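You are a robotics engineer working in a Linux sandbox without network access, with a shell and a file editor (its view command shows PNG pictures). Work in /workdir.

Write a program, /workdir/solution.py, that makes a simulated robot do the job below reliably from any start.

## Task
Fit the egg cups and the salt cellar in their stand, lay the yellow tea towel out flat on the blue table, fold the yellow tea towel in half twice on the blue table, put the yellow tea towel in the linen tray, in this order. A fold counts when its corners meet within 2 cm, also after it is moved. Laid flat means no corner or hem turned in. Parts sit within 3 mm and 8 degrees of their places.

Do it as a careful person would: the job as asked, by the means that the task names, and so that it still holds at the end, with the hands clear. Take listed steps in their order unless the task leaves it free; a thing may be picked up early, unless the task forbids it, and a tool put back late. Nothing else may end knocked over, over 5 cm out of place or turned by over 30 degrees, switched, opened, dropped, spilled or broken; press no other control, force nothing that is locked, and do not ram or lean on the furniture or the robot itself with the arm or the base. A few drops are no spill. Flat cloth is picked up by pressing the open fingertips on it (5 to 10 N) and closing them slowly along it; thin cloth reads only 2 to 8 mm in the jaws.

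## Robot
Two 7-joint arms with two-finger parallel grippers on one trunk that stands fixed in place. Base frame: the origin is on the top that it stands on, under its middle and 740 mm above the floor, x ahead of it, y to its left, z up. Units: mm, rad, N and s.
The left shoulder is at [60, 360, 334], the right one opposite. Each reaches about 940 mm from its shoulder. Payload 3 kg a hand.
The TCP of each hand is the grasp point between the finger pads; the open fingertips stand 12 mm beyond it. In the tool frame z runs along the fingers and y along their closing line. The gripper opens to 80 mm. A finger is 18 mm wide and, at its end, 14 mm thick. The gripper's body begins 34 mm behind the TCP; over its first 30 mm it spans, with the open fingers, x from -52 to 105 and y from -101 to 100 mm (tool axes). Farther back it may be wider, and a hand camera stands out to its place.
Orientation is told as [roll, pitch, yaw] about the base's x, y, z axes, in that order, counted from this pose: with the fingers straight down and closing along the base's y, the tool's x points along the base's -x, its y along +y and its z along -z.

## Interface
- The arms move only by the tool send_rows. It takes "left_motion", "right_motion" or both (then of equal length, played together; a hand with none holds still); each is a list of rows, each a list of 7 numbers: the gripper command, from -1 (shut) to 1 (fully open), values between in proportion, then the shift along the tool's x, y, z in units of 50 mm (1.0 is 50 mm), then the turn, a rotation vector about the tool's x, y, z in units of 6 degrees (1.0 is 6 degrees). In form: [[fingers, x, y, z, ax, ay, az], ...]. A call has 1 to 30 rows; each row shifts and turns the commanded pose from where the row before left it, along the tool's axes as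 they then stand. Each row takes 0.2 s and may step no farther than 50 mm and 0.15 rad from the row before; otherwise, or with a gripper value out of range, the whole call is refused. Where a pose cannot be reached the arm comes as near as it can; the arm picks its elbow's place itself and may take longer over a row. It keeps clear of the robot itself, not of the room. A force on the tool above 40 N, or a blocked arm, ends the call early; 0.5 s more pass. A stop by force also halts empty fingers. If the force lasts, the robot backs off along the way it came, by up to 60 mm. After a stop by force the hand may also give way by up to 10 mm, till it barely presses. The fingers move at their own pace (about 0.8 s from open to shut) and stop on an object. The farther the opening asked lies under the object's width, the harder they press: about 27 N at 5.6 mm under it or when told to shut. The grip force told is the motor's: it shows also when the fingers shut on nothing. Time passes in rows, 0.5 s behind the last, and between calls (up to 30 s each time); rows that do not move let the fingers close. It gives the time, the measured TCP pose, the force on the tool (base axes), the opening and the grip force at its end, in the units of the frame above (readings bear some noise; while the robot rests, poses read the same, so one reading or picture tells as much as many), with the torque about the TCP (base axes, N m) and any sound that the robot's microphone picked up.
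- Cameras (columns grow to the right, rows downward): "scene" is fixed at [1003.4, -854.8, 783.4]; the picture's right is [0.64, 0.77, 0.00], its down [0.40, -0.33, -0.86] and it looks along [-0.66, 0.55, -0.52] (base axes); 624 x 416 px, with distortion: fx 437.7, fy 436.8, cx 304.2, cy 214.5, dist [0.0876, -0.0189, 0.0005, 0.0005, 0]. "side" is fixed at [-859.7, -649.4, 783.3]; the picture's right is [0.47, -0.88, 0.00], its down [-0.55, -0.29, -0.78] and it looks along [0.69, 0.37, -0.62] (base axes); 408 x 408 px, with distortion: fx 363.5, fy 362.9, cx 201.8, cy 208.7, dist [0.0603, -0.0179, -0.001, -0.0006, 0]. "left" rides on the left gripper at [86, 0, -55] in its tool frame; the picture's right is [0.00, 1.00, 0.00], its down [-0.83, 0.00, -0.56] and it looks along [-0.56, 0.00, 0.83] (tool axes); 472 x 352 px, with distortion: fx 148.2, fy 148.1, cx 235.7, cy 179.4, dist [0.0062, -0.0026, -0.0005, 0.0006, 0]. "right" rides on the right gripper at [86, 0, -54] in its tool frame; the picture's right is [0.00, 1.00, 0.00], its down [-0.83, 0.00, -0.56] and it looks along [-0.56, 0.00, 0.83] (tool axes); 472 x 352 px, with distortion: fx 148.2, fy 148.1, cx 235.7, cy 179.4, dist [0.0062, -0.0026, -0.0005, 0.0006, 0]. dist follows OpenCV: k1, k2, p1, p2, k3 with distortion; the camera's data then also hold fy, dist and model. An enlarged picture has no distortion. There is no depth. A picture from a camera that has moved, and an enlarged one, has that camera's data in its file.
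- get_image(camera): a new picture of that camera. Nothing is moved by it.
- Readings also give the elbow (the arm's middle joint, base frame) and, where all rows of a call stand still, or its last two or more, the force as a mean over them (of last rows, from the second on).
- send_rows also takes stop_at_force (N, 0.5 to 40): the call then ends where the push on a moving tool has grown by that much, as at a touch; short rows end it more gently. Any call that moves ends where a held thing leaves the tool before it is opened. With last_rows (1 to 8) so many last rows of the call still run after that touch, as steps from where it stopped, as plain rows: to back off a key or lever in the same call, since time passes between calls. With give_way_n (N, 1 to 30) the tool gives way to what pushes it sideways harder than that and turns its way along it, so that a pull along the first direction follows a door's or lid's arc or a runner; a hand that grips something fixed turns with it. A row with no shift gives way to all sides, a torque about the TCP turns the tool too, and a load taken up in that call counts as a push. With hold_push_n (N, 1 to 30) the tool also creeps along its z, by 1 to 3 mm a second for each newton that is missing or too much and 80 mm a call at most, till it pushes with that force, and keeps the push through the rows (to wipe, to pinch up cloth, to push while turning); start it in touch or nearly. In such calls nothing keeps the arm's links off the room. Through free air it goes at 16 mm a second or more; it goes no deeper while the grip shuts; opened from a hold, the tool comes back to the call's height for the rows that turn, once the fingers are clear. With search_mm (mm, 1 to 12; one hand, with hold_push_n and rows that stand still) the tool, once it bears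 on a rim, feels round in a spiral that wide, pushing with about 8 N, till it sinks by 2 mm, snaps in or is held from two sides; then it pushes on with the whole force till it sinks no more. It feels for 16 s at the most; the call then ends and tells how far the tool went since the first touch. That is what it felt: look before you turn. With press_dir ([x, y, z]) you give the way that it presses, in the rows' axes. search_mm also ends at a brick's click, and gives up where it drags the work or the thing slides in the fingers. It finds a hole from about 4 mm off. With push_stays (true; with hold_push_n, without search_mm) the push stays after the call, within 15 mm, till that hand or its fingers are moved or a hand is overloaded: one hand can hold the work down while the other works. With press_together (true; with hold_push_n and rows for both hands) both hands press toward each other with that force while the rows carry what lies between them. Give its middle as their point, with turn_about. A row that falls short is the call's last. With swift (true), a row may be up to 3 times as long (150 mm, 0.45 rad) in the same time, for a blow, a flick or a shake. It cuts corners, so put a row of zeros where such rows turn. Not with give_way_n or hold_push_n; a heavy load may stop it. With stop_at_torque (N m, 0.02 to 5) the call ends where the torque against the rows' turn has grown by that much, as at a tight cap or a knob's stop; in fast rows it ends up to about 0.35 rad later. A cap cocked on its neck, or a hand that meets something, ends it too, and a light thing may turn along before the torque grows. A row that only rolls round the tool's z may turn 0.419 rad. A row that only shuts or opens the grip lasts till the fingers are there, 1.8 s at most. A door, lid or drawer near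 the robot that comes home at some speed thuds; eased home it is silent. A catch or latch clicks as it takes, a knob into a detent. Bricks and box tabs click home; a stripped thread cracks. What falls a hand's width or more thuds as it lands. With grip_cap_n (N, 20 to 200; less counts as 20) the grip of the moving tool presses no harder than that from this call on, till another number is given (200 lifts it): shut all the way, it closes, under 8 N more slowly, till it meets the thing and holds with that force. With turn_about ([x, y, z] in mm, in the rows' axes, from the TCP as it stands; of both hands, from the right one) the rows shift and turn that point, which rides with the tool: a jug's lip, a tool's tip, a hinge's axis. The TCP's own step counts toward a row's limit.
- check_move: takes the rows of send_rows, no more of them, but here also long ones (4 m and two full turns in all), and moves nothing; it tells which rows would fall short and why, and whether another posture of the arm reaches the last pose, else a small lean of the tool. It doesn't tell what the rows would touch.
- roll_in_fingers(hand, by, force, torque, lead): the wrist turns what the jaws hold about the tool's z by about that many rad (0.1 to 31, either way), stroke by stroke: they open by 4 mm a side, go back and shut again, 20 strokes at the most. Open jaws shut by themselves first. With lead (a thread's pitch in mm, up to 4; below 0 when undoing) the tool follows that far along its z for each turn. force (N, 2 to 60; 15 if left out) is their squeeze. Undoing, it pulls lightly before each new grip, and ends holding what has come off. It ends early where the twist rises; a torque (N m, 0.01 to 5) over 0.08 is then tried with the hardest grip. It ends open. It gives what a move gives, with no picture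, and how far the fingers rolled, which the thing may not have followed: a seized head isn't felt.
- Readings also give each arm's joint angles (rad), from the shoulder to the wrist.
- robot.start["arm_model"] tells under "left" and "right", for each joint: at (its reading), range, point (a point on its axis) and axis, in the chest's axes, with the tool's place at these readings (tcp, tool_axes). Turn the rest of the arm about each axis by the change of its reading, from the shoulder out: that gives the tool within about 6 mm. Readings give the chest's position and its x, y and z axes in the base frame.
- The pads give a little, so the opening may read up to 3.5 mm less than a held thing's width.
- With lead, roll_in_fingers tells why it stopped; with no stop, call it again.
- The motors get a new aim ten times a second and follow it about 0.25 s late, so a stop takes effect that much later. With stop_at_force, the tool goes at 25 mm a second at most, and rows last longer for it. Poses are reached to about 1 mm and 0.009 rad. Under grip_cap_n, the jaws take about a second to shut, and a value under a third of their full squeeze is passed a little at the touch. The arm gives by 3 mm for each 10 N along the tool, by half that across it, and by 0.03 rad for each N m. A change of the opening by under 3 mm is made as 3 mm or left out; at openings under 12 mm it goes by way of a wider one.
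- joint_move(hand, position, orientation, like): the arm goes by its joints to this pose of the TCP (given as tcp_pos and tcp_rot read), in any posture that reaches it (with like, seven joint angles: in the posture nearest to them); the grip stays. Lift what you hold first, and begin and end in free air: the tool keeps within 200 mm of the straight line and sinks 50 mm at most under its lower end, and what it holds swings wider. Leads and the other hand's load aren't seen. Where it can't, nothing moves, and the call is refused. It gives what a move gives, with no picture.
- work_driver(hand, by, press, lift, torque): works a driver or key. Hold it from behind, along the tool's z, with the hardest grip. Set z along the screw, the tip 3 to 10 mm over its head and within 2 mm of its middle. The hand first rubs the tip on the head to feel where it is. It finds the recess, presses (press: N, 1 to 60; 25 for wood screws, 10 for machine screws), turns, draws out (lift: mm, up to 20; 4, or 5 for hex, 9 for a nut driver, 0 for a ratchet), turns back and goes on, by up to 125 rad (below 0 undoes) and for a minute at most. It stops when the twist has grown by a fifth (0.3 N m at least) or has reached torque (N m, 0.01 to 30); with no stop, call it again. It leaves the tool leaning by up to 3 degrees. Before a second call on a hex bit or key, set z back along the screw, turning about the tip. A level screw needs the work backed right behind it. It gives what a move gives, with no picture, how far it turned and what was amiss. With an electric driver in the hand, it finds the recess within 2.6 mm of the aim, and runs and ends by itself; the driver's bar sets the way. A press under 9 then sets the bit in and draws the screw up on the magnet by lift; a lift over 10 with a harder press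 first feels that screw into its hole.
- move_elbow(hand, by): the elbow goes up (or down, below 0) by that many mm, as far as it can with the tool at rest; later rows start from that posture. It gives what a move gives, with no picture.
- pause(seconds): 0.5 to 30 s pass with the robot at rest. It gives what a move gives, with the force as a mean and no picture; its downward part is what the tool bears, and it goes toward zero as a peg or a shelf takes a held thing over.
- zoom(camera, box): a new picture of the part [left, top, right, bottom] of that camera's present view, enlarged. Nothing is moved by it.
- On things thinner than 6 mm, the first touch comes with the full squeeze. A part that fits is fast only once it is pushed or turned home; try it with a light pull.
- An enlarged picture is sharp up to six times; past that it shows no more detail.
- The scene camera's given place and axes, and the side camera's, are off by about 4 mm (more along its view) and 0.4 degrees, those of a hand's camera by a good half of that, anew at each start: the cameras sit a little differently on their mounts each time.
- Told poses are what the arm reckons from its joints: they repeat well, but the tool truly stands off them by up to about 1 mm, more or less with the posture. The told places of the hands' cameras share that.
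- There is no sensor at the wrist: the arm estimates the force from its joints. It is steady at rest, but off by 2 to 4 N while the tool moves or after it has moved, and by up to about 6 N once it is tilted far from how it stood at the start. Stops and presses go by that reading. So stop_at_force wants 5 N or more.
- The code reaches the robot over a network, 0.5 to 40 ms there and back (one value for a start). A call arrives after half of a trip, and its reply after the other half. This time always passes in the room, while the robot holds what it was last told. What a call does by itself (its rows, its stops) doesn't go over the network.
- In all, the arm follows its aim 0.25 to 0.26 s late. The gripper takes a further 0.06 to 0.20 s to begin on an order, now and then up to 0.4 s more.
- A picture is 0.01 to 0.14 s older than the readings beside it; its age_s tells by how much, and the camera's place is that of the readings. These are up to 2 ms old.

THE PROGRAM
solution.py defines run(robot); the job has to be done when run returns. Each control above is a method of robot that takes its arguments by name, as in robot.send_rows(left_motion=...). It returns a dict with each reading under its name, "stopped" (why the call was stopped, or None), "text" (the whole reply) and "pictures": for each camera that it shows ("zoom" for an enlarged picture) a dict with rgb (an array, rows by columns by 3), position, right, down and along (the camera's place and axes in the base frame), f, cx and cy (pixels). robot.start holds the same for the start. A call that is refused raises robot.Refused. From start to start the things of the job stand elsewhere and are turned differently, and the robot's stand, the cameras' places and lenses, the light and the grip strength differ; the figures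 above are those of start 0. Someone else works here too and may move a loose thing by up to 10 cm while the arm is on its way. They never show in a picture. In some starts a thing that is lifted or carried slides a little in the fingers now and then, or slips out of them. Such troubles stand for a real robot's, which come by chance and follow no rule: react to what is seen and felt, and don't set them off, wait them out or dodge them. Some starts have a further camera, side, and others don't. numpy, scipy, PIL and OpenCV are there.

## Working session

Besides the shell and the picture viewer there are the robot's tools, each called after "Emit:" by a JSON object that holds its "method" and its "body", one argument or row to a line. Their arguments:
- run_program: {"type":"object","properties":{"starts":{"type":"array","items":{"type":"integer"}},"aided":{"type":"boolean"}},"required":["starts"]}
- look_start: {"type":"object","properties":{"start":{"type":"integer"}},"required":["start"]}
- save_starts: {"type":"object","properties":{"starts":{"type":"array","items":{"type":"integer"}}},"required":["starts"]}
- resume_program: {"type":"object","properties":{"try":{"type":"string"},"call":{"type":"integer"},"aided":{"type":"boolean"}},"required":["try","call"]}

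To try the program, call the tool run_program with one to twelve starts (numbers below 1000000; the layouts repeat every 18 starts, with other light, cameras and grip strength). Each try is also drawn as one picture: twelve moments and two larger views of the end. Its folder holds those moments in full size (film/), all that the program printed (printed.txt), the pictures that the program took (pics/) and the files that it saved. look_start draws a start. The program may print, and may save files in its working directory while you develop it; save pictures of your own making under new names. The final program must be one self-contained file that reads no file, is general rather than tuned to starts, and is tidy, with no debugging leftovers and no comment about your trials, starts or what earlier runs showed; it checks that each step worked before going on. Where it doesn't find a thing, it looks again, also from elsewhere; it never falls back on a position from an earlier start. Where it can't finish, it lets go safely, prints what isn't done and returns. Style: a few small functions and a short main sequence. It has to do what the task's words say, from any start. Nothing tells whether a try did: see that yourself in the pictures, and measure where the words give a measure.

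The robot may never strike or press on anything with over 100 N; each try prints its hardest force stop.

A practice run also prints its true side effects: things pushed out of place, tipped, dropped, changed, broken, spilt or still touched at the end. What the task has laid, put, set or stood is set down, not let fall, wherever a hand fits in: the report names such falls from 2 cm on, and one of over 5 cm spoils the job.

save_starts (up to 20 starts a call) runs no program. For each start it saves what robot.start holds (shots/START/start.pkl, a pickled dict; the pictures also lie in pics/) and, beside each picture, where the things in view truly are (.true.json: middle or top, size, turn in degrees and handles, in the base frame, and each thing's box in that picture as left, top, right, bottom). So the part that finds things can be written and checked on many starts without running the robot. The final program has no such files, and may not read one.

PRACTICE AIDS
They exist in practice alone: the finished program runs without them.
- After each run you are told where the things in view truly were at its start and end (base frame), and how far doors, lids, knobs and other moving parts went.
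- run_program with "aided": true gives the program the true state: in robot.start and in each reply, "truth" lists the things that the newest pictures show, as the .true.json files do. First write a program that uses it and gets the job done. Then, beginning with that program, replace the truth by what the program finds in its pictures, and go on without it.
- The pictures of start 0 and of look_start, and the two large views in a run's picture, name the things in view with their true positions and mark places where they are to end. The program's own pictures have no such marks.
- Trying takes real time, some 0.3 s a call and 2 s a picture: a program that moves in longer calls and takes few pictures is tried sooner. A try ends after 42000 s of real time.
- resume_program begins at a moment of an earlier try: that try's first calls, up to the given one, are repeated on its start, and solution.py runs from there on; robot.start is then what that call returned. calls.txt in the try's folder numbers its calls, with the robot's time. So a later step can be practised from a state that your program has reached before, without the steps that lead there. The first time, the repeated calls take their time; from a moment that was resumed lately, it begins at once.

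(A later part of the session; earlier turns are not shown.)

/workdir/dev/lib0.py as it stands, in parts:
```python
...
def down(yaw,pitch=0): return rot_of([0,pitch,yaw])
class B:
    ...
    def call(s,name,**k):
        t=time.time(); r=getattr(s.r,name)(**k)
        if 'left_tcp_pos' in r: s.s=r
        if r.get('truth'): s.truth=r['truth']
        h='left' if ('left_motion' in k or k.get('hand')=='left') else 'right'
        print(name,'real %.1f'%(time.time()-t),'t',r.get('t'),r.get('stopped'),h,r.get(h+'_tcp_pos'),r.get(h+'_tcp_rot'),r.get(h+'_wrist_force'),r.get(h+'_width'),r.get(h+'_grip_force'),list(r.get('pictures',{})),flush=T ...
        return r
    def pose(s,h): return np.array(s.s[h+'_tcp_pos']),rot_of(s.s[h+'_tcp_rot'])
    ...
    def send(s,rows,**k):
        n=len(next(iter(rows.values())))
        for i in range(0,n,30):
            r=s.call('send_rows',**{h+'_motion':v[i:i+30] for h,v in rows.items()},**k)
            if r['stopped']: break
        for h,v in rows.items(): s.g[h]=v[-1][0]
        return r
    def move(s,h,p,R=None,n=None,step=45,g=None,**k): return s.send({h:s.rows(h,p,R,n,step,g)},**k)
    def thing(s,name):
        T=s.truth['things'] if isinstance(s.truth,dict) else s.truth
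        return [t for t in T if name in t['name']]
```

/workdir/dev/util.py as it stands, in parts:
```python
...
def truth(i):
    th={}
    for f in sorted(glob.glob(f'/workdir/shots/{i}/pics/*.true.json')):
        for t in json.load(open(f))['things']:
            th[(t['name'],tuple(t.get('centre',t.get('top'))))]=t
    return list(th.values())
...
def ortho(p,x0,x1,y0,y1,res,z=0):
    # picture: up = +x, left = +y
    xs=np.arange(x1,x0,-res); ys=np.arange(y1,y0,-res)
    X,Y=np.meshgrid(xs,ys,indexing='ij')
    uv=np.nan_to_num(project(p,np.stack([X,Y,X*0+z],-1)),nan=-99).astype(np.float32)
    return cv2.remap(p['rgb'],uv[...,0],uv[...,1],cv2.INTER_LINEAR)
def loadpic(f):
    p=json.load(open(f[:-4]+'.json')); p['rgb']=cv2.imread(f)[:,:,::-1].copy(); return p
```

View /workdir/runs/002_start2/film.png

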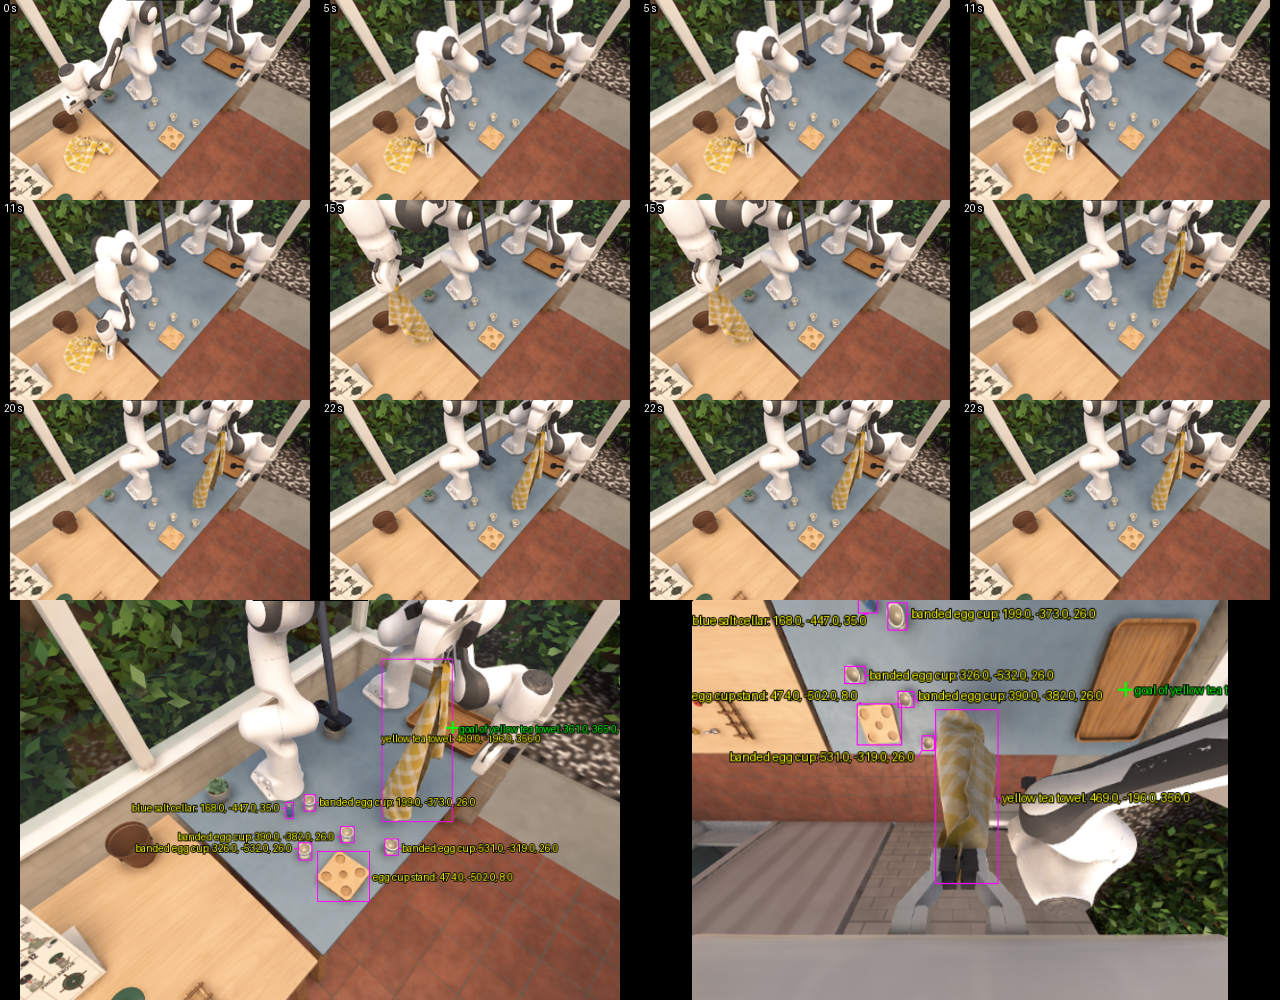

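```bash
cd /workdir && cat > dev/cat.py <<'E'
import sys,cv2,numpy as np
# cat.py out cols height files...
out,cols,h=sys.argv[1],int(sys.argv[2]),int(sys.argv[3])
ims=[]
for f in sys.argv[4:]:
    im=cv2.imread(f); im=cv2.resize(im,(int(im.shape[1]*h/im.shape[0]),h),interpolation=cv2.INTER_AREA if im.shape[0]>h else cv2.INTER_CUBIC)
    cv2.putText(im,f.split('/')[-1][:-4],(3,14),0,.45,(0,0,255),1); ims.append(im)
rows=[np.hstack(ims[i:i+cols]) for i in range(0,len(ims),cols)]
W=max(r.shape[1] for r in rows)
cv2.imwrite(out,np.vstack([np.pad(r,((0,0),(0,W-r.shape[1]),(0,0))) for r in rows]))
E
P=runs/002_start2/pics; python3 dev/cat.py dev/v.png 2 414 $P/001_zoom.png $P/002_zoom.png $P/005_zoom.png $P/012_right.png
```

```text
(no output)
```

View /workdir/dev/v.png

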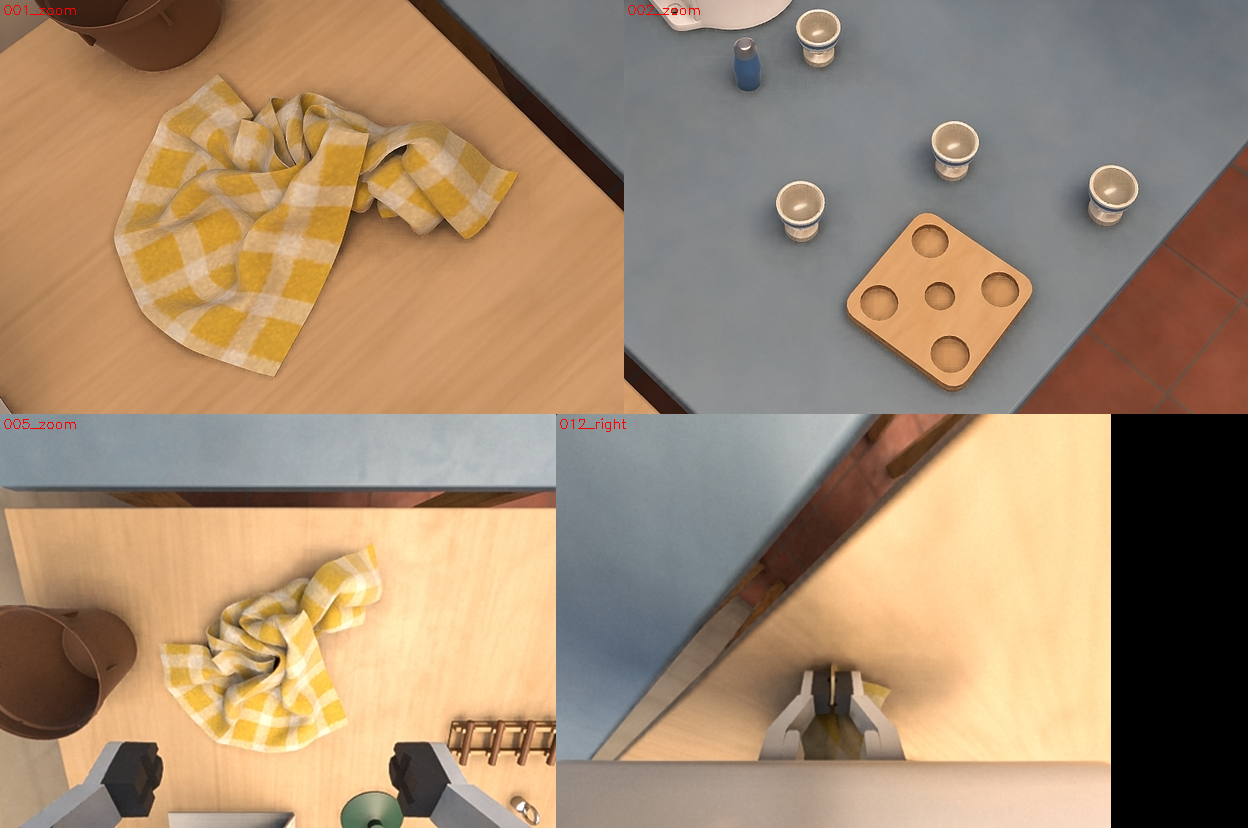

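```bash
cd /workdir/dev && cat > place.py <<'E'
from util import *
from scipy.ndimage import distance_transform_edt as edt
def rect(c,size,yaw):
    a=np.radians(yaw); u=np.array([np.cos(a),np.sin(a)]); v=np.array([-u[1],u[0]])
    return np.array([np.array(c[:2])+u*size[0]/2*i+v*size[1]/2*j for i,j in((-1,-1),(1,-1),(1,1),(-1,1))])
res=4; x0,y0=-500,-800; N=(400,430)
f=lambda P:np.round((np.array(P)-[x0,y0])/res)[...,::-1].astype(np.int32)
ims=[]
for i in range(18):
    T={t['name']:t for t in truth(i)}
    m=np.zeros(N,np.uint8); t=T['blue table']; cv2.fillPoly(m,[f(rect(t['top'],t['size'],t['yaw']))],1)
    t=T['egg cup stand']; cv2.fillPoly(m,[f(rect(t['centre'],t['size'],t['yaw']))],0)
    t=T['linen tray inside']; cv2.fillPoly(m,[f(rect(t['top'],(235,325),t['yaw']))],0)
    cv2.circle(m,tuple(map(int,f([0,0]))),12,0,-1)
    for y in(-360,360):
        cv2.fillPoly(m,[f(rect([-10,y],(160,190),0))],0); cv2.circle(m,tuple(map(int,f([60,y]))),20,0,-1)
    D=(edt(m)-edt(1-m))*res
    per=np.array([(a,b) for a in np.linspace(-250,250,21) for b in(-150,0,150)]+[(a,b) for a in(-250,250) for b in np.linspace(-150,150,13)])
    cor=np.array([(-250,-150),(250,-150),(250,150),(-250,150)])
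    C=np.stack(np.meshgrid(np.arange(200,500,5),np.arange(-350,300,5)),-1).reshape(-1,2)
    best=[]
    for yaw in range(-90,90,5):
        a=np.radians(yaw); R=np.array([[np.cos(a),-np.sin(a)],[np.sin(a),np.cos(a)]])
        P=C[:,None]+per@R.T; ij=f(P); cl=D[ij[...,1].clip(0,399),ij[...,0].clip(0,429)].min(1)
        K=C[:,None]+cor@R.T
        dm=np.linalg.norm(K,axis=-1).min(1); db=np.minimum(np.linalg.norm(K-[60,360],axis=-1),np.linalg.norm(K-[60,-360],axis=-1)).min(1)
        sc=np.minimum(cl,np.minimum((dm-110)/2,(db-150)/2)); k=sc.argmax(); best.append((sc[k],yaw,C[k],cl[k],dm[k],db[k],K[k]))
    best.sort(key=lambda b:-b[0]); b=best[0]
    print(i,[(int(b[0]),b[1],b[2].tolist(),int(b[3]),int(b[4]),int(b[5])) for b in best[:1]],' '.join('%d:%d'%(b[1],b[0]) for b in sorted(best,key=lambda b:b[1]) if b[0]>8))
    im=np.dstack([m*200,m*150,m*100]).astype(np.uint8); cv2.polylines(im,[f(b[6])],True,(0,255,255),2)
    im=cv2.resize(im[::-1,::-1].copy(),None,fx=.55,fy=.55); cv2.putText(im,str(i),(3,14),0,.5,(0,0,255)); ims.append(im)
cv2.imwrite('v.png',np.vstack([np.hstack(ims[k*6:k*6+6]) for k in range(3)]))
p=loadpic('../runs/002_start2/pics/002_zoom.png')
cv2.imwrite('v2.png',ortho(p,474-90,474+90,-502-90,-502+90,0.3,16)[:,:,::-1])
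E
python3 place.py
```

```text
0 [(30, -45, [370, 80], 31, 174, 211)] -65:8 -60:19 -55:26 -50:27 -45:30 -40:30 -35:20 -30:10 0:8 5:14 10:12 15:8 40:8 45:12 50:16 55:17 60:20 65:22 70:21 75:15 80:8
1 [(27, 35, [270, 185], 28, 165, 211)] -60:12 -55:17 -50:19 -45:22 -40:19 -35:17 -30:12 10:14 15:22 20:25 25:25 30:26 35:27 40:22 45:14 50:11 55:11 60:12 65:14 70:16 75:15
2 [(32, -80, [365, -165], 32, 182, 215)] -90:28 -85:28 -80:32 -75:28 -70:25 -65:12 -50:10 -45:16 -40:21 -35:20 -30:20 -25:20 -20:16 -15:12 -10:14 -5:16 0:17 5:16 10:12 45:9 50:17 55:17 60:12 80:8 85:17
3 [(25, 35, [265, 185], 25, 166, 213)] -55:17 -50:19 -45:22 -40:19 -35:17 -30:15 10:14 15:22 20:23 25:22 30:25 35:25 40:22 45:14 50:13 55:12 60:13 65:14 70:19 75:14
4 [(22, -35, [270, -175], 24, 155, 220)] -90:14 -85:12 -80:9 -50:12 -45:17 -40:21 -35:22 -30:21 -25:20 -20:16 -15:12 -10:14 85:12
5 [(30, -45, [370, 80], 31, 174, 211)] -60:14 -55:26 -50:27 -45:30 -40:22 -35:9 0:8 5:11 10:12 15:11 20:11 25:14 30:16 35:14 40:8 70:12 75:8
6 [(28, -80, [370, -75], 28, 230, 206)] -90:26 -85:27 -80:28 -75:28 -70:20 -25:12 -20:16 -15:12 -10:14 -5:16 0:17 5:16 10:12 45:9 50:16 55:8 85:14
7 [(31, -35, [390, 130], 31, 180, 213)] -55:15 -50:27 -45:30 -40:30 -35:31 -30:25 -25:16 0:8 5:18 10:25 15:16
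8 [(16, -20, [285, -120], 16, 147, 194)] -40:11 -35:8 -20:16 -15:12 -10:11
9 [(36, -90, [335, 295], 40, 190, 223)] -90:36 -85:30 -80:22 -75:16 -70:8 -55:11 -50:19 -45:22 -40:19 -35:17 -30:18 -25:18 -20:12 10:14 15:22 20:26 25:30 30:28 35:27 40:27 45:32 50:31 55:26 60:25 65:23 70:23 75:26 80:25 85:29
10 [(27, 35, [270, 185], 28, 165, 211)] -90:11 -85:12 -80:9 -60:11 -55:17 -50:19 -45:22 -40:19 -35:17 -30:17 10:14 15:22 20:26 25:26 30:27 35:27 40:27 45:19 50:16 55:14 60:14 65:15 70:19 75:20 80:11 85:8
11 [(32, -80, [360, -175], 36, 174, 214)] -90:28 -85:30 -80:32 -75:27 -70:13 -55:13 -50:16 -45:20 -40:25 -35:27 -30:21 -25:20 -20:16 -15:12 -10:14 -5:16 0:17 5:16 45:9 85:13
12 [(22, -45, [325, 95], 25, 170, 195)] -55:16 -50:19 -45:22 -40:19 -35:16 55:9 60:11 65:8 70:8
13 [(27, -35, [270, -185], 28, 165, 211)] -80:12 -75:12 -70:8 -55:9 -50:15 -45:20 -40:25 -35:27 -30:21 -25:20 -20:16 -15:12 -10:14
14 [(22, 15, [310, 85], 22, 164, 197)] -55:17 -50:19 -45:22 -40:19 -35:17 -30:16 10:14 15:22 20:21 25:17 30:16 35:20 40:21 45:15 50:15 55:13 60:13 65:15 70:19 75:15
15 [(34, 70, [340, 45], 36, 179, 226)] -65:11 -60:20 -55:26 -50:27 -45:30 -40:30 -35:31 -30:30 -25:22 -20:11 0:8 5:18 10:25 15:25 20:17 25:8 30:11 35:12 40:18 45:28 50:28 55:28 60:31 65:31 70:34 75:28 80:16 85:8
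16 [(24, -80, [350, -160], 25, 169, 199)] -90:24 -85:24 -80:24 -75:20 -70:8 -50:11 -45:15 -40:21 -35:22 -30:21 -25:20 -20:16 -15:12 -10:14 -5:16 0:16 85:12
17 [(16, -25, [280, -140], 16, 154, 202)] -80:11 -75:12 -45:10 -40:16 -35:12 -30:12 -25:16 -20:16 -15:12 -10:14 -5:11
```

View /workdir/dev/v.png

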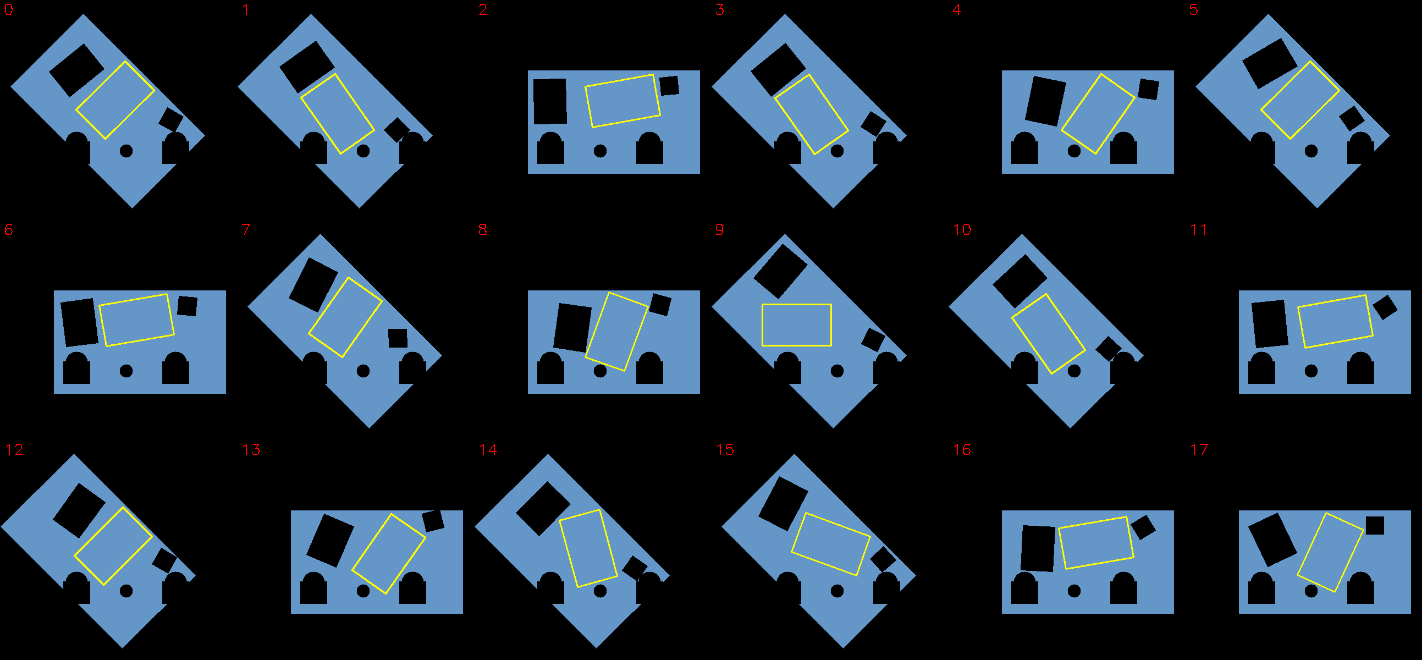

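View /workdir/dev/v2.png

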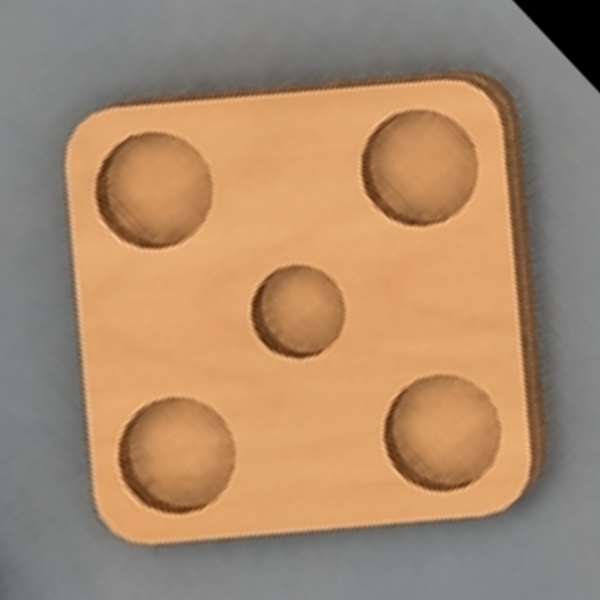

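```bash
cd /workdir && cat >> dev/lib0.py <<'E'
    def move2(s,L,Rr,step=45,n=None,**k):
        # L,Rr = (p,R,g)
        a=s.rows('left',L[0],L[1],n,step,L[2]); c=s.rows('right',Rr[0],Rr[1],n,step,Rr[2]); n=max(len(a),len(c))
        return s.send({'left':s.rows('left',L[0],L[1],n,step,L[2]),'right':s.rows('right',Rr[0],Rr[1],n,step,Rr[2])},**k)
    def path(s,W,step=45,**k):
        # W: list of dict hand->(p,R,g)
        cur={h:s.pose(h) for h in W[0]}; out={h:[] for h in W[0]}
        for w in W:
            st=w.get('step',step)
            n=w.get('n') or max(len(s.rows(h,w[h][0],w[h][1],None,st,frm=cur[h])) for h in out)
            for h in out:
                out[h]+=s.rows(h,w[h][0],w[h][1],n,g=w[h][2],frm=cur[h]); s.g[h]=out[h][-1][0]
                cur[h]=(np.array(w[h][0],float),cur[h][1] if w[h][1] is None else w[h][1])
        return s.send(out,**k)
    def corners(s):
        t=s.thing('towel')
        if not t: s.call('get_image',camera='scene'); t=s.thing('towel')
        t=t[0]; print('TOWEL',t['own_corners'],t['lies_open'],t['top_z'],flush=True); return np.array(t['own_corners'])
    def snap(s,X=(380,-50,0),r=400,cam='scene'):
        p=s.cams[cam]; d=np.array(X)-p['position']; z=d@p['along']; u=p['f']*(d@p['right'])/z+p['cx']; v=p['f']*(d@p['down'])/z+p['cy']; w=p['f']*r/z
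        H,Wd=p['rgb'].shape[:2]
        return s.call('zoom',camera=cam,box=[float(max(0,u-w)),float(max(0,v-w*H/Wd)),float(min(Wd,u+w)),float(min(H,v+w*H/Wd))])['pictures']['zoom']
    def init(s):
        s.cams={c:s.call('get_image',camera=c)['pictures'][c] for c in('scene','side')}
    def pinch(s,h,p,yaw,w=40,F=7,pitch=0,n=6):
        s.path([{h:([p[0],p[1],60],down(yaw,pitch),w/40-1)},{h:([p[0],p[1],15],None,None),'step':25}])
        s.move(h,s.pose(h)[0],n=3,hold_push_n=F)
        s.move(h,s.pose(h)[0],n=n,g=-1,hold_push_n=F)
E
cat > dev/e2.py <<'E'
def run(robot):
    b=B(robot); b.init()
    b.move('left',[450,400,300],down(0))
    b.path([{'right':([400,100,640],None,None)},{'right':([400,130,590],None,None),'step':20},{'right':([400,-220,330],None,None),'step':35},{'right':([400,-270,330],None,None),'step':25}])
    b.snap((400,-50,100)); c=b.corners()
    d=np.array([0,-1.]); p=c[2,:2]+22*d
    b.move('left',[*p,200],down(0))
    b.call('get_image',camera='left')
    b.pinch('left',p,-1.57+0.0)
    b.call('get_image',camera='left')
    b.move2(([400,190,340],None,None),([400,-330,340],None,None))
    b.snap((400,-50,200)); c=b.corners()
    b.move2(([400,205,340],None,None),([400,-335,340],None,None),step=10)
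    b.snap((400,-50,200)); c=b.corners(); b.snap((400,-50,200),cam='side')
    b.path([{'left':([250,230,300],None,None),'right':([250,-310,300],None,None)},{'left':([250,230,260],None,None),'right':([250,-310,260],None,None),'step':20},
      {'left':([480,230,60],None,None),'right':([480,-310,60],None,None),'step':30},{'left':([530,230,40],None,None),'right':([530,-310,40],None,None),'step':25}])
    b.snap((400,-50,0)); c=b.corners(); b.snap((400,-50,0),cam='side')
E
cat dev/lib0.py dev/e2.py > solution.py
```

```text
(no output)
```

Emit:
{"method": "resume_program", "body": {
  "try": "002_start2",
  "call": 17,
  "aided": true
}}

```text
start 2: the program ran to its end; ended at 58 s after 19 calls; force stops 0; side effects: drying towel is still touched; picture: runs/003_start2/film.png
truly, at the start (base frame, mm): egg cup stand middle [474.0, -502.0, 8.0], turned 95.0 degrees; banded egg cup middle [326.0, -532.0, 26.0], turned 41.0 degrees; banded egg cup middle [531.0, -319.0, 26.0], turned 13.0 degrees; banded egg cup middle [199.0, -373.0, 26.0], turned -37.0 degrees; banded egg cup middle [390.0, -382.0, 26.0], turned -21.0 degrees; blue salt cellar middle [168.0, -447.0, 35.0], turned 1.0 degrees; yellow tea towel middle [144.0, -906.0, 22.0], its own corners [[250.0, -788.0, 1.0], [199.0, -888.0, 1.0], [-10.0, -908.0, 1.0], [239.0, -1020.0, 1.0]], 25% lying open; blue table top [210.0, -100.0, 0.0], turned -90.0 degrees; linen tray inside top [361.0, 365.0, 5.0], turned -89.0 degrees; plastic plant pot middle [-85.0, -910.0, 60.0], turned -90.0 degrees; succulent middle [-85.0, -570.0, 53.0], turned 160.0 degrees
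truly, at the end (base frame, mm): egg cup stand middle [474.0, -502.0, 8.0], turned 95.0 degrees; banded egg cup middle [326.0, -532.0, 26.0], turned 41.0 degrees; banded egg cup middle [531.0, -319.0, 26.0], turned 13.0 degrees; banded egg cup middle [199.0, -373.0, 26.0], turned -37.0 degrees; banded egg cup middle [390.0, -382.0, 26.0], turned -21.0 degrees; blue salt cellar middle [168.0, -447.0, 35.0], turned 1.0 degrees; yellow tea towel middle [375.0, -224.0, 67.0], its own corners [[237.0, -310.0, 280.0], [305.0, -267.0, 1.0], [429.0, -54.0, 1.0], [442.0, -73.0, 11.0]], 20% lying open; blue table top [210.0, -100.0, 0.0], turned -90.0 degrees; linen tray inside top [361.0, 365.0, 5.0], turned -89.0 degrees; linen tray middle [361.0, 365.0, 15.0], turned 91.0 degrees
get_image real 0.8 t None None right None None None None None ['scene']
get_image real 0.5 t None None right None None None None None ['side']
send_rows real 10.3 t 25.1 None left [449.9, 399.3, 300.4] [0.0, 0.0, 0.0] [2.4, -0.5, 0.5] 80.0 0.1 []
send_rows real 22.9 t 31.2 None right [400.2, -270.3, 329.7] [-0.005, 0.004, 0.007] [1.0, 2.0, -2.3] 2.2 25.8 []
zoom real 1.0 t None None right None None None None None ['zoom']
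TOWEL [[387.0, -270.0, 329.0], [371.0, -229.0, 22.0], [424.0, 28.0, 1.0], [430.0, 6.0, 6.0]] 0.19 333.0
send_rows real 11.7 t 34.6 None left [423.8, 7.8, 200.0] [0.0, 0.0, 0.0] [-1.3, -0.6, -1.6] 80.0 0.0 []
get_image real 0.6 t None None right None None None None None ['left']
send_rows real 14.8 t 37.9 None left [424.4, 5.6, 15.9] [-0.002, 0.004, -1.573] [-1.1, 0.7, 1.6] 40.0 0.0 []
send_rows real 8.1 t 39.0 None left [424.1, 5.7, 15.4] [0.002, -0.002, -1.573] [0.2, -1.8, 8.7] 40.0 0.0 []
send_rows real 51.5 t 46.5 None left [424.5, 6.2, 15.7] [0.002, -0.007, -1.57] [-0.1, -1.8, 6.9] 4.8 3.7 []
get_image real 1.6 t None None right None None None None None ['left']
send_rows real 6.8 t 47.7 stopped in row 4 (left hand): the held thing left the tool; the commanded pose is now the measured one left [416.4, 65.5, 118.1] [-0.002, -0.003, -1.569] [-1.2, 0.5, 0.1] 0.0 20.4 []
zoom real 0.9 t None None right None None None None None ['zoom']
TOWEL [[386.0, -290.0, 332.0], [377.0, -246.0, 24.0], [423.0, 8.0, 1.0], [437.0, -9.0, 9.0]] 0.19 337.0
send_rows real 34.3 t 54.4 None left [400.1, 202.6, 339.2] [-0.003, 0.0, -1.569] [0.3, -1.5, -1.0] 0.0 20.2 []
zoom real 1.3 t None None right None None None None None ['zoom']
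TOWEL [[386.0, -336.0, 340.0], [382.0, -301.0, 31.0], [418.0, -47.0, 1.0], [433.0, -63.0, 9.0]] 0.19 345.0
zoom real 0.7 t None None right None None None None None ['zoom']
send_rows real 19.7 t 57.9 None left [250.1, 230.1, 258.6] [-0.002, 0.003, -1.571] [0.0, -2.1, -0.1] 0.0 20.7 []
zoom real 0.7 t None None right None None None None None ['zoom']
TOWEL [[237.0, -310.0, 280.0], [305.0, -267.0, 1.0], [429.0, -54.0, 1.0], [442.0, -73.0, 11.0]] 0.2 285.0
zoom real 0.6 t None None right None None None None None ['zoom']
```

```bash
cd /workdir; cat runs/003_start2/calls.txt | tail -22 | tr '\n' ';'; ls runs/003_start2/pics | grep png; P=runs/003_start2/pics; python3 dev/cat.py dev/v.png 3 352 $(ls $P/*zoom.png | head -2) $(ls $P/*left.png | tail -2) $(ls $P/*zoom.png | tail -1)
```

```text
15 18.1 s send_rows;16 20.1 s send_rows;17 21.6 s pause;18 21.6 s get_image;19 21.7 s get_image;20 25.1 s send_rows;21 31.2 s send_rows;22 31.3 s zoom;23 34.6 s send_rows;24 34.6 s get_image;25 37.9 s send_rows;26 39.0 s send_rows;27 46.5 s send_rows;28 46.6 s get_image;29 47.7 s send_rows;30 47.7 s zoom;31 54.4 s send_rows;32 54.4 s zoom;33 54.4 s zoom;34 57.9 s send_rows;35 57.9 s zoom;36 57.9 s zoom;022_scene.png
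023_side.png
027_zoom.png
029_left.png
035_left.png
037_zoom.png
040_zoom.png
041_zoom.png
043_zoom.png
044_zoom.png
```

View /workdir/dev/v.png

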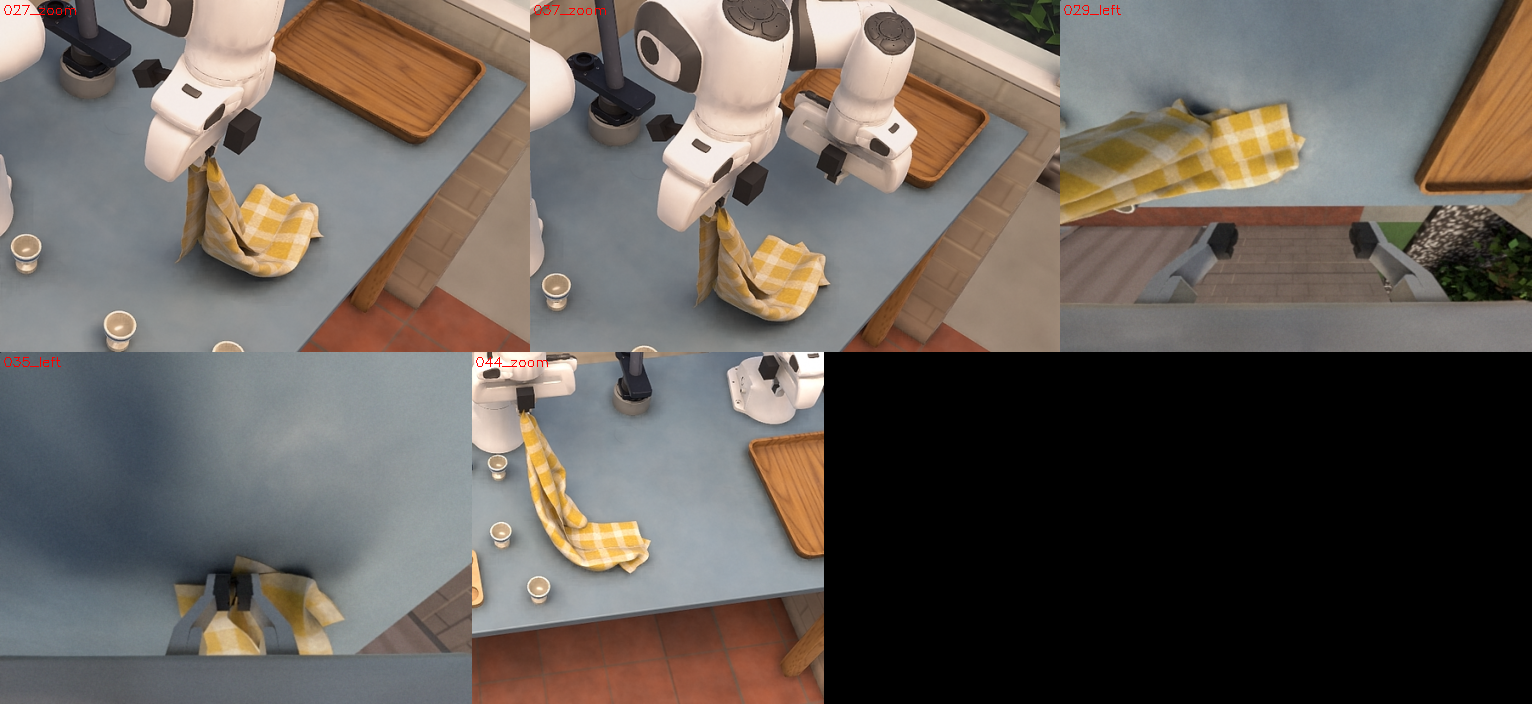

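```bash
cd /workdir && which gcc cc g++ clang tcc; cat > dev/e3.py <<'E'
import os
def run(robot):
    b=B(robot); print('WALL',time.time(),os.getcwd())
    tw=b.thing('towel')[0]
    c=np.array(tw['own_corners'][0]); m=np.array(tw['centre']); d=(m-c)[:2]; d/=np.linalg.norm(d)
    p=c[:2]+d*20
    yaw=np.arctan2(d[1],d[0]); v=int(abs(c[0]))%4
    v={234:0,261:1,242:2,226:3}[int(c[0])]
    b.path([{'right':([*p,250],down(-1.5),0)},{'right':([*p,50],down(yaw),0)},{'right':([*p,15],None,None),'step':25}])
    hold=lambda g:[[g,0,0,0,0,0,0]]
    if v==0: b.send({'right':hold(0)*3+hold(-1)*3},hold_push_n=7)
    if v==1: b.send({'right':hold(0)*3+hold(-.3)+hold(-.6)+hold(-1)*3},hold_push_n=7)
    if v==2: b.send({'right':hold(0)*3+hold(-1)*3},hold_push_n=7,grip_cap_n=40)
    if v==3: b.move('right',[*p,12.5]); b.send({'right':hold(-1)*3})
    b.call('zoom',camera='right',box=[156,180,316,300])
    b.move('right',[*p,200]); b.corners()
    print('WALL',time.time())
E
cat dev/lib0.py dev/e3.py > solution.py
```

```text
which: no gcc in (/usr/local/sbin:/usr/local/bin:/usr/sbin:/usr/bin:/sbin:/bin)
which: no cc in (/usr/local/sbin:/usr/local/bin:/usr/sbin:/usr/bin:/sbin:/bin)
which: no g++ in (/usr/local/sbin:/usr/local/bin:/usr/sbin:/usr/bin:/sbin:/bin)
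which: no clang in (/usr/local/sbin:/usr/local/bin:/usr/sbin:/usr/bin:/sbin:/bin)
which: no tcc in (/usr/local/sbin:/usr/local/bin:/usr/sbin:/usr/bin:/sbin:/bin)
```

Emit:
{"method": "run_program", "body": {
  "starts": [4,6,11,16],
  "aided": true
}}

```text
start 4: the program ran to its end; ended at 8 s after 4 calls; force stops 0; side effects: drying towel is still touched; picture: runs/004_start4/film.png
truly, at the start (base frame, mm): egg cup stand middle [448.0, -540.0, 8.0], turned 171.0 degrees; banded egg cup middle [360.0, -305.0, 26.0], turned 86.0 degrees; banded egg cup middle [415.0, -403.0, 26.0], turned -15.0 degrees; banded egg cup middle [208.0, -534.0, 26.0], turned -10.0 degrees; banded egg cup middle [297.0, -440.0, 26.0], turned 79.0 degrees; blue salt cellar middle [549.0, -406.0, 35.0], turned -147.0 degrees; yellow tea towel middle [132.0, -913.0, 24.0], its own corners [[234.0, -806.0, 1.0], [176.0, -894.0, 1.0], [94.0, -921.0, 41.0], [207.0, -1033.0, 1.0]], 21% lying open; blue table top [210.0, -100.0, 0.0], turned -90.0 degrees; linen tray inside top [362.0, 209.0, 5.0], turned -102.0 degrees
truly, at the end (base frame, mm): egg cup stand middle [448.0, -540.0, 8.0], turned 171.0 degrees; banded egg cup middle [360.0, -305.0, 26.0], turned 86.0 degrees; banded egg cup middle [415.0, -403.0, 26.0], turned -15.0 degrees; banded egg cup middle [208.0, -534.0, 26.0], turned -10.0 degrees; banded egg cup middle [297.0, -440.0, 26.0], turned 79.0 degrees; blue salt cellar middle [549.0, -406.0, 35.0], turned -147.0 degrees; yellow tea towel middle [142.0, -901.0, 48.0], its own corners [[235.0, -804.0, 182.0], [194.0, -866.0, 1.0], [96.0, -930.0, 16.0], [207.0, -1033.0, 1.0]], 24% lying open; blue table top [210.0, -100.0, 0.0], turned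 -90.0 degrees; linen tray inside top [362.0, 209.0, 5.0], turned -102.0 degrees; wooden perch middle [394.0, -1040.0, 18.0], turned 90.0 degrees; plastic plant pot middle [-85.0, -910.0, 60.0], turned -90.0 degrees; wooden perch middle [434.0, -1040.0, 18.0], turned 90.0 degrees; perch holder middle [455.0, -1040.0, 9.0], turned 90.0 degrees; wooden perch middle [474.0, -1040.0, 18.0], turned 90.0 degrees; wooden perch middle [514.0, -1040.0, 18.0], turned 90.0 degrees; green feeder roof middle [285.0, -1180.0, 13.0], turned 90.0 degrees
WALL 1798816426.7780895 /workdir/runs/004_start4
send_rows real 7.2 t 4.3 None right [220.0, -820.9, 15.3] [0.002, 0.002, -2.33] [-2.2, 0.3, -1.1] 40.1 0.1 []
send_rows real 10.2 t 6.5 None right [221.1, -822.4, 14.4] [0.007, 0.0, -2.33] [-1.4, -0.2, 7.1] 2.6 30.2 []
zoom real 1.6 t None None right None None None None None ['zoom']
send_rows real 9.7 t 8.0 None right [220.4, -819.8, 197.4] [0.0, 0.003, -2.33] [-2.3, -1.1, 0.7] 2.6 30.2 []
TOWEL [[235.0, -804.0, 182.0], [194.0, -866.0, 1.0], [95.0, -930.0, 16.0], [207.0, -1033.0, 1.0]] 0.24 221.0
WALL 1798816455.4257634

start 6: the program ran to its end; ended at 10 s after 4 calls; force stops 0; side effects: drying towel is still touched; picture: runs/004_start6/film.png
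truly, at the start (base frame, mm): egg cup stand middle [473.0, -443.0, 8.0], turned -95.0 degrees; banded egg cup middle [390.0, -297.0, 26.0], turned 51.0 degrees; banded egg cup middle [322.0, -505.0, 26.0], turned -175.0 degrees; banded egg cup middle [446.0, -578.0, 26.0], turned 89.0 degrees; banded egg cup middle [167.0, -597.0, 26.0], turned -41.0 degrees; blue salt cellar middle [492.0, -142.0, 35.0], turned -86.0 degrees; yellow tea towel middle [169.0, -1029.0, 22.0], its own corners [[261.0, -906.0, 1.0], [230.0, -1006.0, 1.0], [123.0, -1018.0, 36.0], [277.0, -1143.0, 8.0]], 22% lying open; blue table top [210.0, -100.0, 0.0], turned -90.0 degrees; linen tray inside top [351.0, 340.0, 5.0], turned -83.0 degrees
truly, at the end (base frame, mm): egg cup stand middle [473.0, -443.0, 8.0], turned -95.0 degrees; banded egg cup middle [390.0, -297.0, 26.0], turned 51.0 degrees; banded egg cup middle [322.0, -505.0, 26.0], turned -175.0 degrees; banded egg cup middle [446.0, -578.0, 26.0], turned 89.0 degrees; banded egg cup middle [167.0, -597.0, 26.0], turned -41.0 degrees; blue salt cellar middle [492.0, -142.0, 35.0], turned -86.0 degrees; yellow tea towel middle [183.0, -1019.0, 43.0], its own corners [[260.0, -908.0, 197.0], [250.0, -995.0, 1.0], [124.0, -1019.0, 34.0], [277.0, -1143.0, 8.0]], 24% lying open; blue table top [210.0, -100.0, 0.0], turned -90.0 degrees; linen tray inside top [351.0, 340.0, 5.0], turned -83.0 degrees; wooden perch middle [394.0, -1040.0, 18.0], turned 90.0 degrees; wooden perch middle [434.0, -1040.0, 18.0], turned 90.0 degrees; perch holder middle [455.0, -1040.0, 9.0], turned 90.0 degrees; wooden perch middle [474.0, -1040.0, 18.0], turned 90.0 degrees; green feeder roof middle [285.0, -1180.0, 13.0], turned 90.0 degrees;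 wooden perch middle [514.0, -1040.0, 18.0], turned 90.0 degrees; plastic plant pot middle [-85.0, -910.0, 60.0], turned -90.0 degrees
WALL 1798816427.6954727 /workdir/runs/004_start6
send_rows real 7.1 t 4.5 None right [249.4, -922.2, 15.6] [0.002, 0.002, -2.215] [-0.8, -0.1, 2.2] 40.0 0.7 []
send_rows real 20.0 t 8.4 None right [250.2, -922.5, 14.9] [0.007, -0.004, -2.215] [-0.8, 1.6, 8.5] 2.6 37.8 []
zoom real 1.2 t None None right None None None None None ['zoom']
send_rows real 9.3 t 9.9 None right [248.9, -922.5, 196.2] [0.004, 0.0, -2.216] [-0.3, 1.1, 0.3] 2.6 37.3 []
TOWEL [[260.0, -908.0, 197.0], [250.0, -995.0, 1.0], [124.0, -1019.0, 34.0], [277.0, -1143.0, 8.0]] 0.24 202.0
WALL 1798816465.255455

start 11: the program ran to its end; ended at 13 s after 4 calls; force stops 0; side effects: drying towel is still touched; picture: runs/004_start11/film.png
truly, at the start (base frame, mm): egg cup stand middle [462.0, -538.0, 8.0], turned -145.0 degrees; banded egg cup middle [256.0, -485.0, 26.0], turned -128.0 degrees; banded egg cup middle [444.0, -392.0, 26.0], turned 14.0 degrees; banded egg cup middle [203.0, -582.0, 26.0], turned -81.0 degrees; banded egg cup middle [348.0, -382.0, 26.0], turned -123.0 degrees; blue salt cellar middle [420.0, -237.0, 35.0], turned -22.0 degrees; yellow tea towel middle [122.0, -973.0, 22.0], its own corners [[242.0, -857.0, 1.0], [174.0, -943.0, 1.0], [38.0, -947.0, 32.0], [136.0, -1111.0, 3.0]], 25% lying open; blue table top [210.0, -100.0, 0.0], turned -90.0 degrees; linen tray inside top [342.0, 300.0, 5.0], turned -84.0 degrees; plastic plant pot middle [-85.0, -910.0, 60.0], turned -90.0 degrees; succulent middle [-85.0, -570.0, 53.0], turned 160.0 degrees
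truly, at the end (base frame, mm): egg cup stand middle [462.0, -538.0, 8.0], turned -145.0 degrees; banded egg cup middle [256.0, -485.0, 26.0], turned -128.0 degrees; banded egg cup middle [444.0, -392.0, 26.0], turned 14.0 degrees; banded egg cup middle [203.0, -582.0, 26.0], turned -81.0 degrees; banded egg cup middle [348.0, -382.0, 26.0], turned -123.0 degrees; blue salt cellar middle [420.0, -237.0, 35.0], turned -22.0 degrees; yellow tea towel middle [134.0, -969.0, 45.0], its own corners [[242.0, -856.0, 193.0], [202.0, -940.0, 1.0], [42.0, -948.0, 33.0], [136.0, -1113.0, 3.0]], 26% lying open; blue table top [210.0, -100.0, 0.0], turned -90.0 degrees; linen tray inside top [342.0, 300.0, 5.0], turned -84.0 degrees; wooden perch middle [394.0, -1040.0, 18.0], turned 90.0 degrees; wooden perch middle [434.0, -1040.0, 18.0], turned 90.0 degrees; perch holder middle [455.0, -1040.0, 9.0], turned 90.0 degrees; plastic plant pot middle [-85.0, -910.0, 60.0], turned -90.0 degrees; wooden perch middle [474.0, -1040.0, 18.0], turned 90.0 degrees; green feeder roof middle [285.0, -1180.0, 13.0], turned 90.0 degrees; wooden perch middle [514.0, -1040.0, 18.0], turned 90.0 degrees
WALL 1798816428.0046983 /workdir/runs/004_start11
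send_rows real 6.6 t 4.5 None right [228.3, -871.1, 15.0] [-0.002, -0.002, -2.37] [-1.9, 0.3, 1.2] 40.0 0.0 []
send_rows real 30.1 t 11.1 None right [228.4, -872.5, 14.3] [0.009, -0.002, -2.372] [0.6, 0.7, 7.0] 3.0 6.2 []
zoom real 1.4 t None None right None None None None None ['zoom']
send_rows real 8.9 t 12.6 None right [227.5, -870.4, 196.1] [0.003, 0.005, -2.372] [-1.1, 1.3, -1.9] 3.0 5.9 []
TOWEL [[242.0, -856.0, 193.0], [202.0, -940.0, 1.0], [42.0, -948.0, 33.0], [136.0, -1113.0, 3.0]] 0.26 211.0
WALL 1798816474.964703

start 16: the program ran to its end; ended at 8 s after 5 calls; force stops 0; side effects: drying towel is still touched; picture: runs/004_start16/film.png
truly, at the start (base frame, mm): egg cup stand middle [461.0, -503.0, 8.0], turned 31.0 degrees; banded egg cup middle [311.0, -471.0, 26.0], turned 83.0 degrees; banded egg cup middle [411.0, -274.0, 26.0], turned 111.0 degrees; banded egg cup middle [423.0, -354.0, 26.0], turned 3.0 degrees; banded egg cup middle [283.0, -612.0, 26.0], turned -121.0 degrees; blue salt cellar middle [233.0, -483.0, 35.0], turned 138.0 degrees; yellow tea towel middle [137.0, -923.0, 20.0], its own corners [[226.0, -788.0, 1.0], [184.0, -901.0, 1.0], [105.0, -944.0, 56.0], [217.0, -1034.0, 1.0]], 24% lying open; blue table top [210.0, -100.0, 0.0], turned -90.0 degrees; linen tray inside top [308.0, 264.0, 5.0], turned -93.0 degrees; plastic plant pot middle [-85.0, -910.0, 60.0], turned -90.0 degrees; succulent middle [-85.0, -570.0, 53.0], turned 160.0 degrees
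truly, at the end (base frame, mm): egg cup stand middle [461.0, -503.0, 8.0], turned 31.0 degrees; banded egg cup middle [311.0, -471.0, 26.0], turned 83.0 degrees; banded egg cup middle [411.0, -274.0, 26.0], turned 111.0 degrees; banded egg cup middle [423.0, -354.0, 26.0], turned 3.0 degrees; banded egg cup middle [283.0, -612.0, 26.0], turned -121.0 degrees; blue salt cellar middle [233.0, -483.0, 35.0], turned 138.0 degrees; yellow tea towel middle [145.0, -913.0, 41.0], its own corners [[223.0, -790.0, 198.0], [202.0, -881.0, 1.0], [104.0, -942.0, 54.0], [217.0, -1034.0, 1.0]], 25% lying open; blue table top [210.0, -100.0, 0.0], turned -90.0 degrees; linen tray inside top [308.0, 264.0, 5.0], turned -93.0 degrees; wooden perch middle [394.0, -1040.0, 18.0], turned 90.0 degrees; plastic plant pot middle [-85.0, -910.0, 60.0], turned -90.0 degrees; wooden perch middle [434.0, -1040.0, 18.0], turned 90.0 degrees; perch holder middle [455.0, -1040.0, 9.0], turned 90.0 degrees; wooden perch middle [474.0, -1040.0, 18.0], turned 90.0 degrees; succulent middle [-85.0, -570.0, 53.0], turned 160.0 degrees; wooden perch middle [514.0, -1040.0, 18.0], turned 90.0 degrees
WALL 1798816427.8654072 /workdir/runs/004_start16
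send_rows real 6.3 t 4.1 None right [215.7, -804.9, 15.3] [0.0, -0.002, -2.15] [-1.3, -0.1, 4.1] 40.0 0.0 []
send_rows real 3.1 t 4.8 None right [215.1, -804.9, 14.7] [0.005, -0.003, -2.15] [-0.9, -0.1, 7.7] 40.0 0.1 []
send_rows real 6.3 t 6.4 None right [215.3, -804.7, 14.7] [0.0, -0.004, -2.15] [0.0, -0.2, 7.1] 2.3 32.0 []
zoom real 1.6 t None None right None None None None None ['zoom']
send_rows real 9.4 t 7.9 None right [213.6, -804.4, 197.8] [-0.003, 0.0, -2.15] [0.4, -0.2, 0.7] 2.3 32.5 []
TOWEL [[223.0, -789.0, 198.0], [202.0, -881.0, 1.0], [104.0, -942.0, 55.0], [217.0, -1034.0, 1.0]] 0.25 203.0
WALL 1798816454.6241772
```

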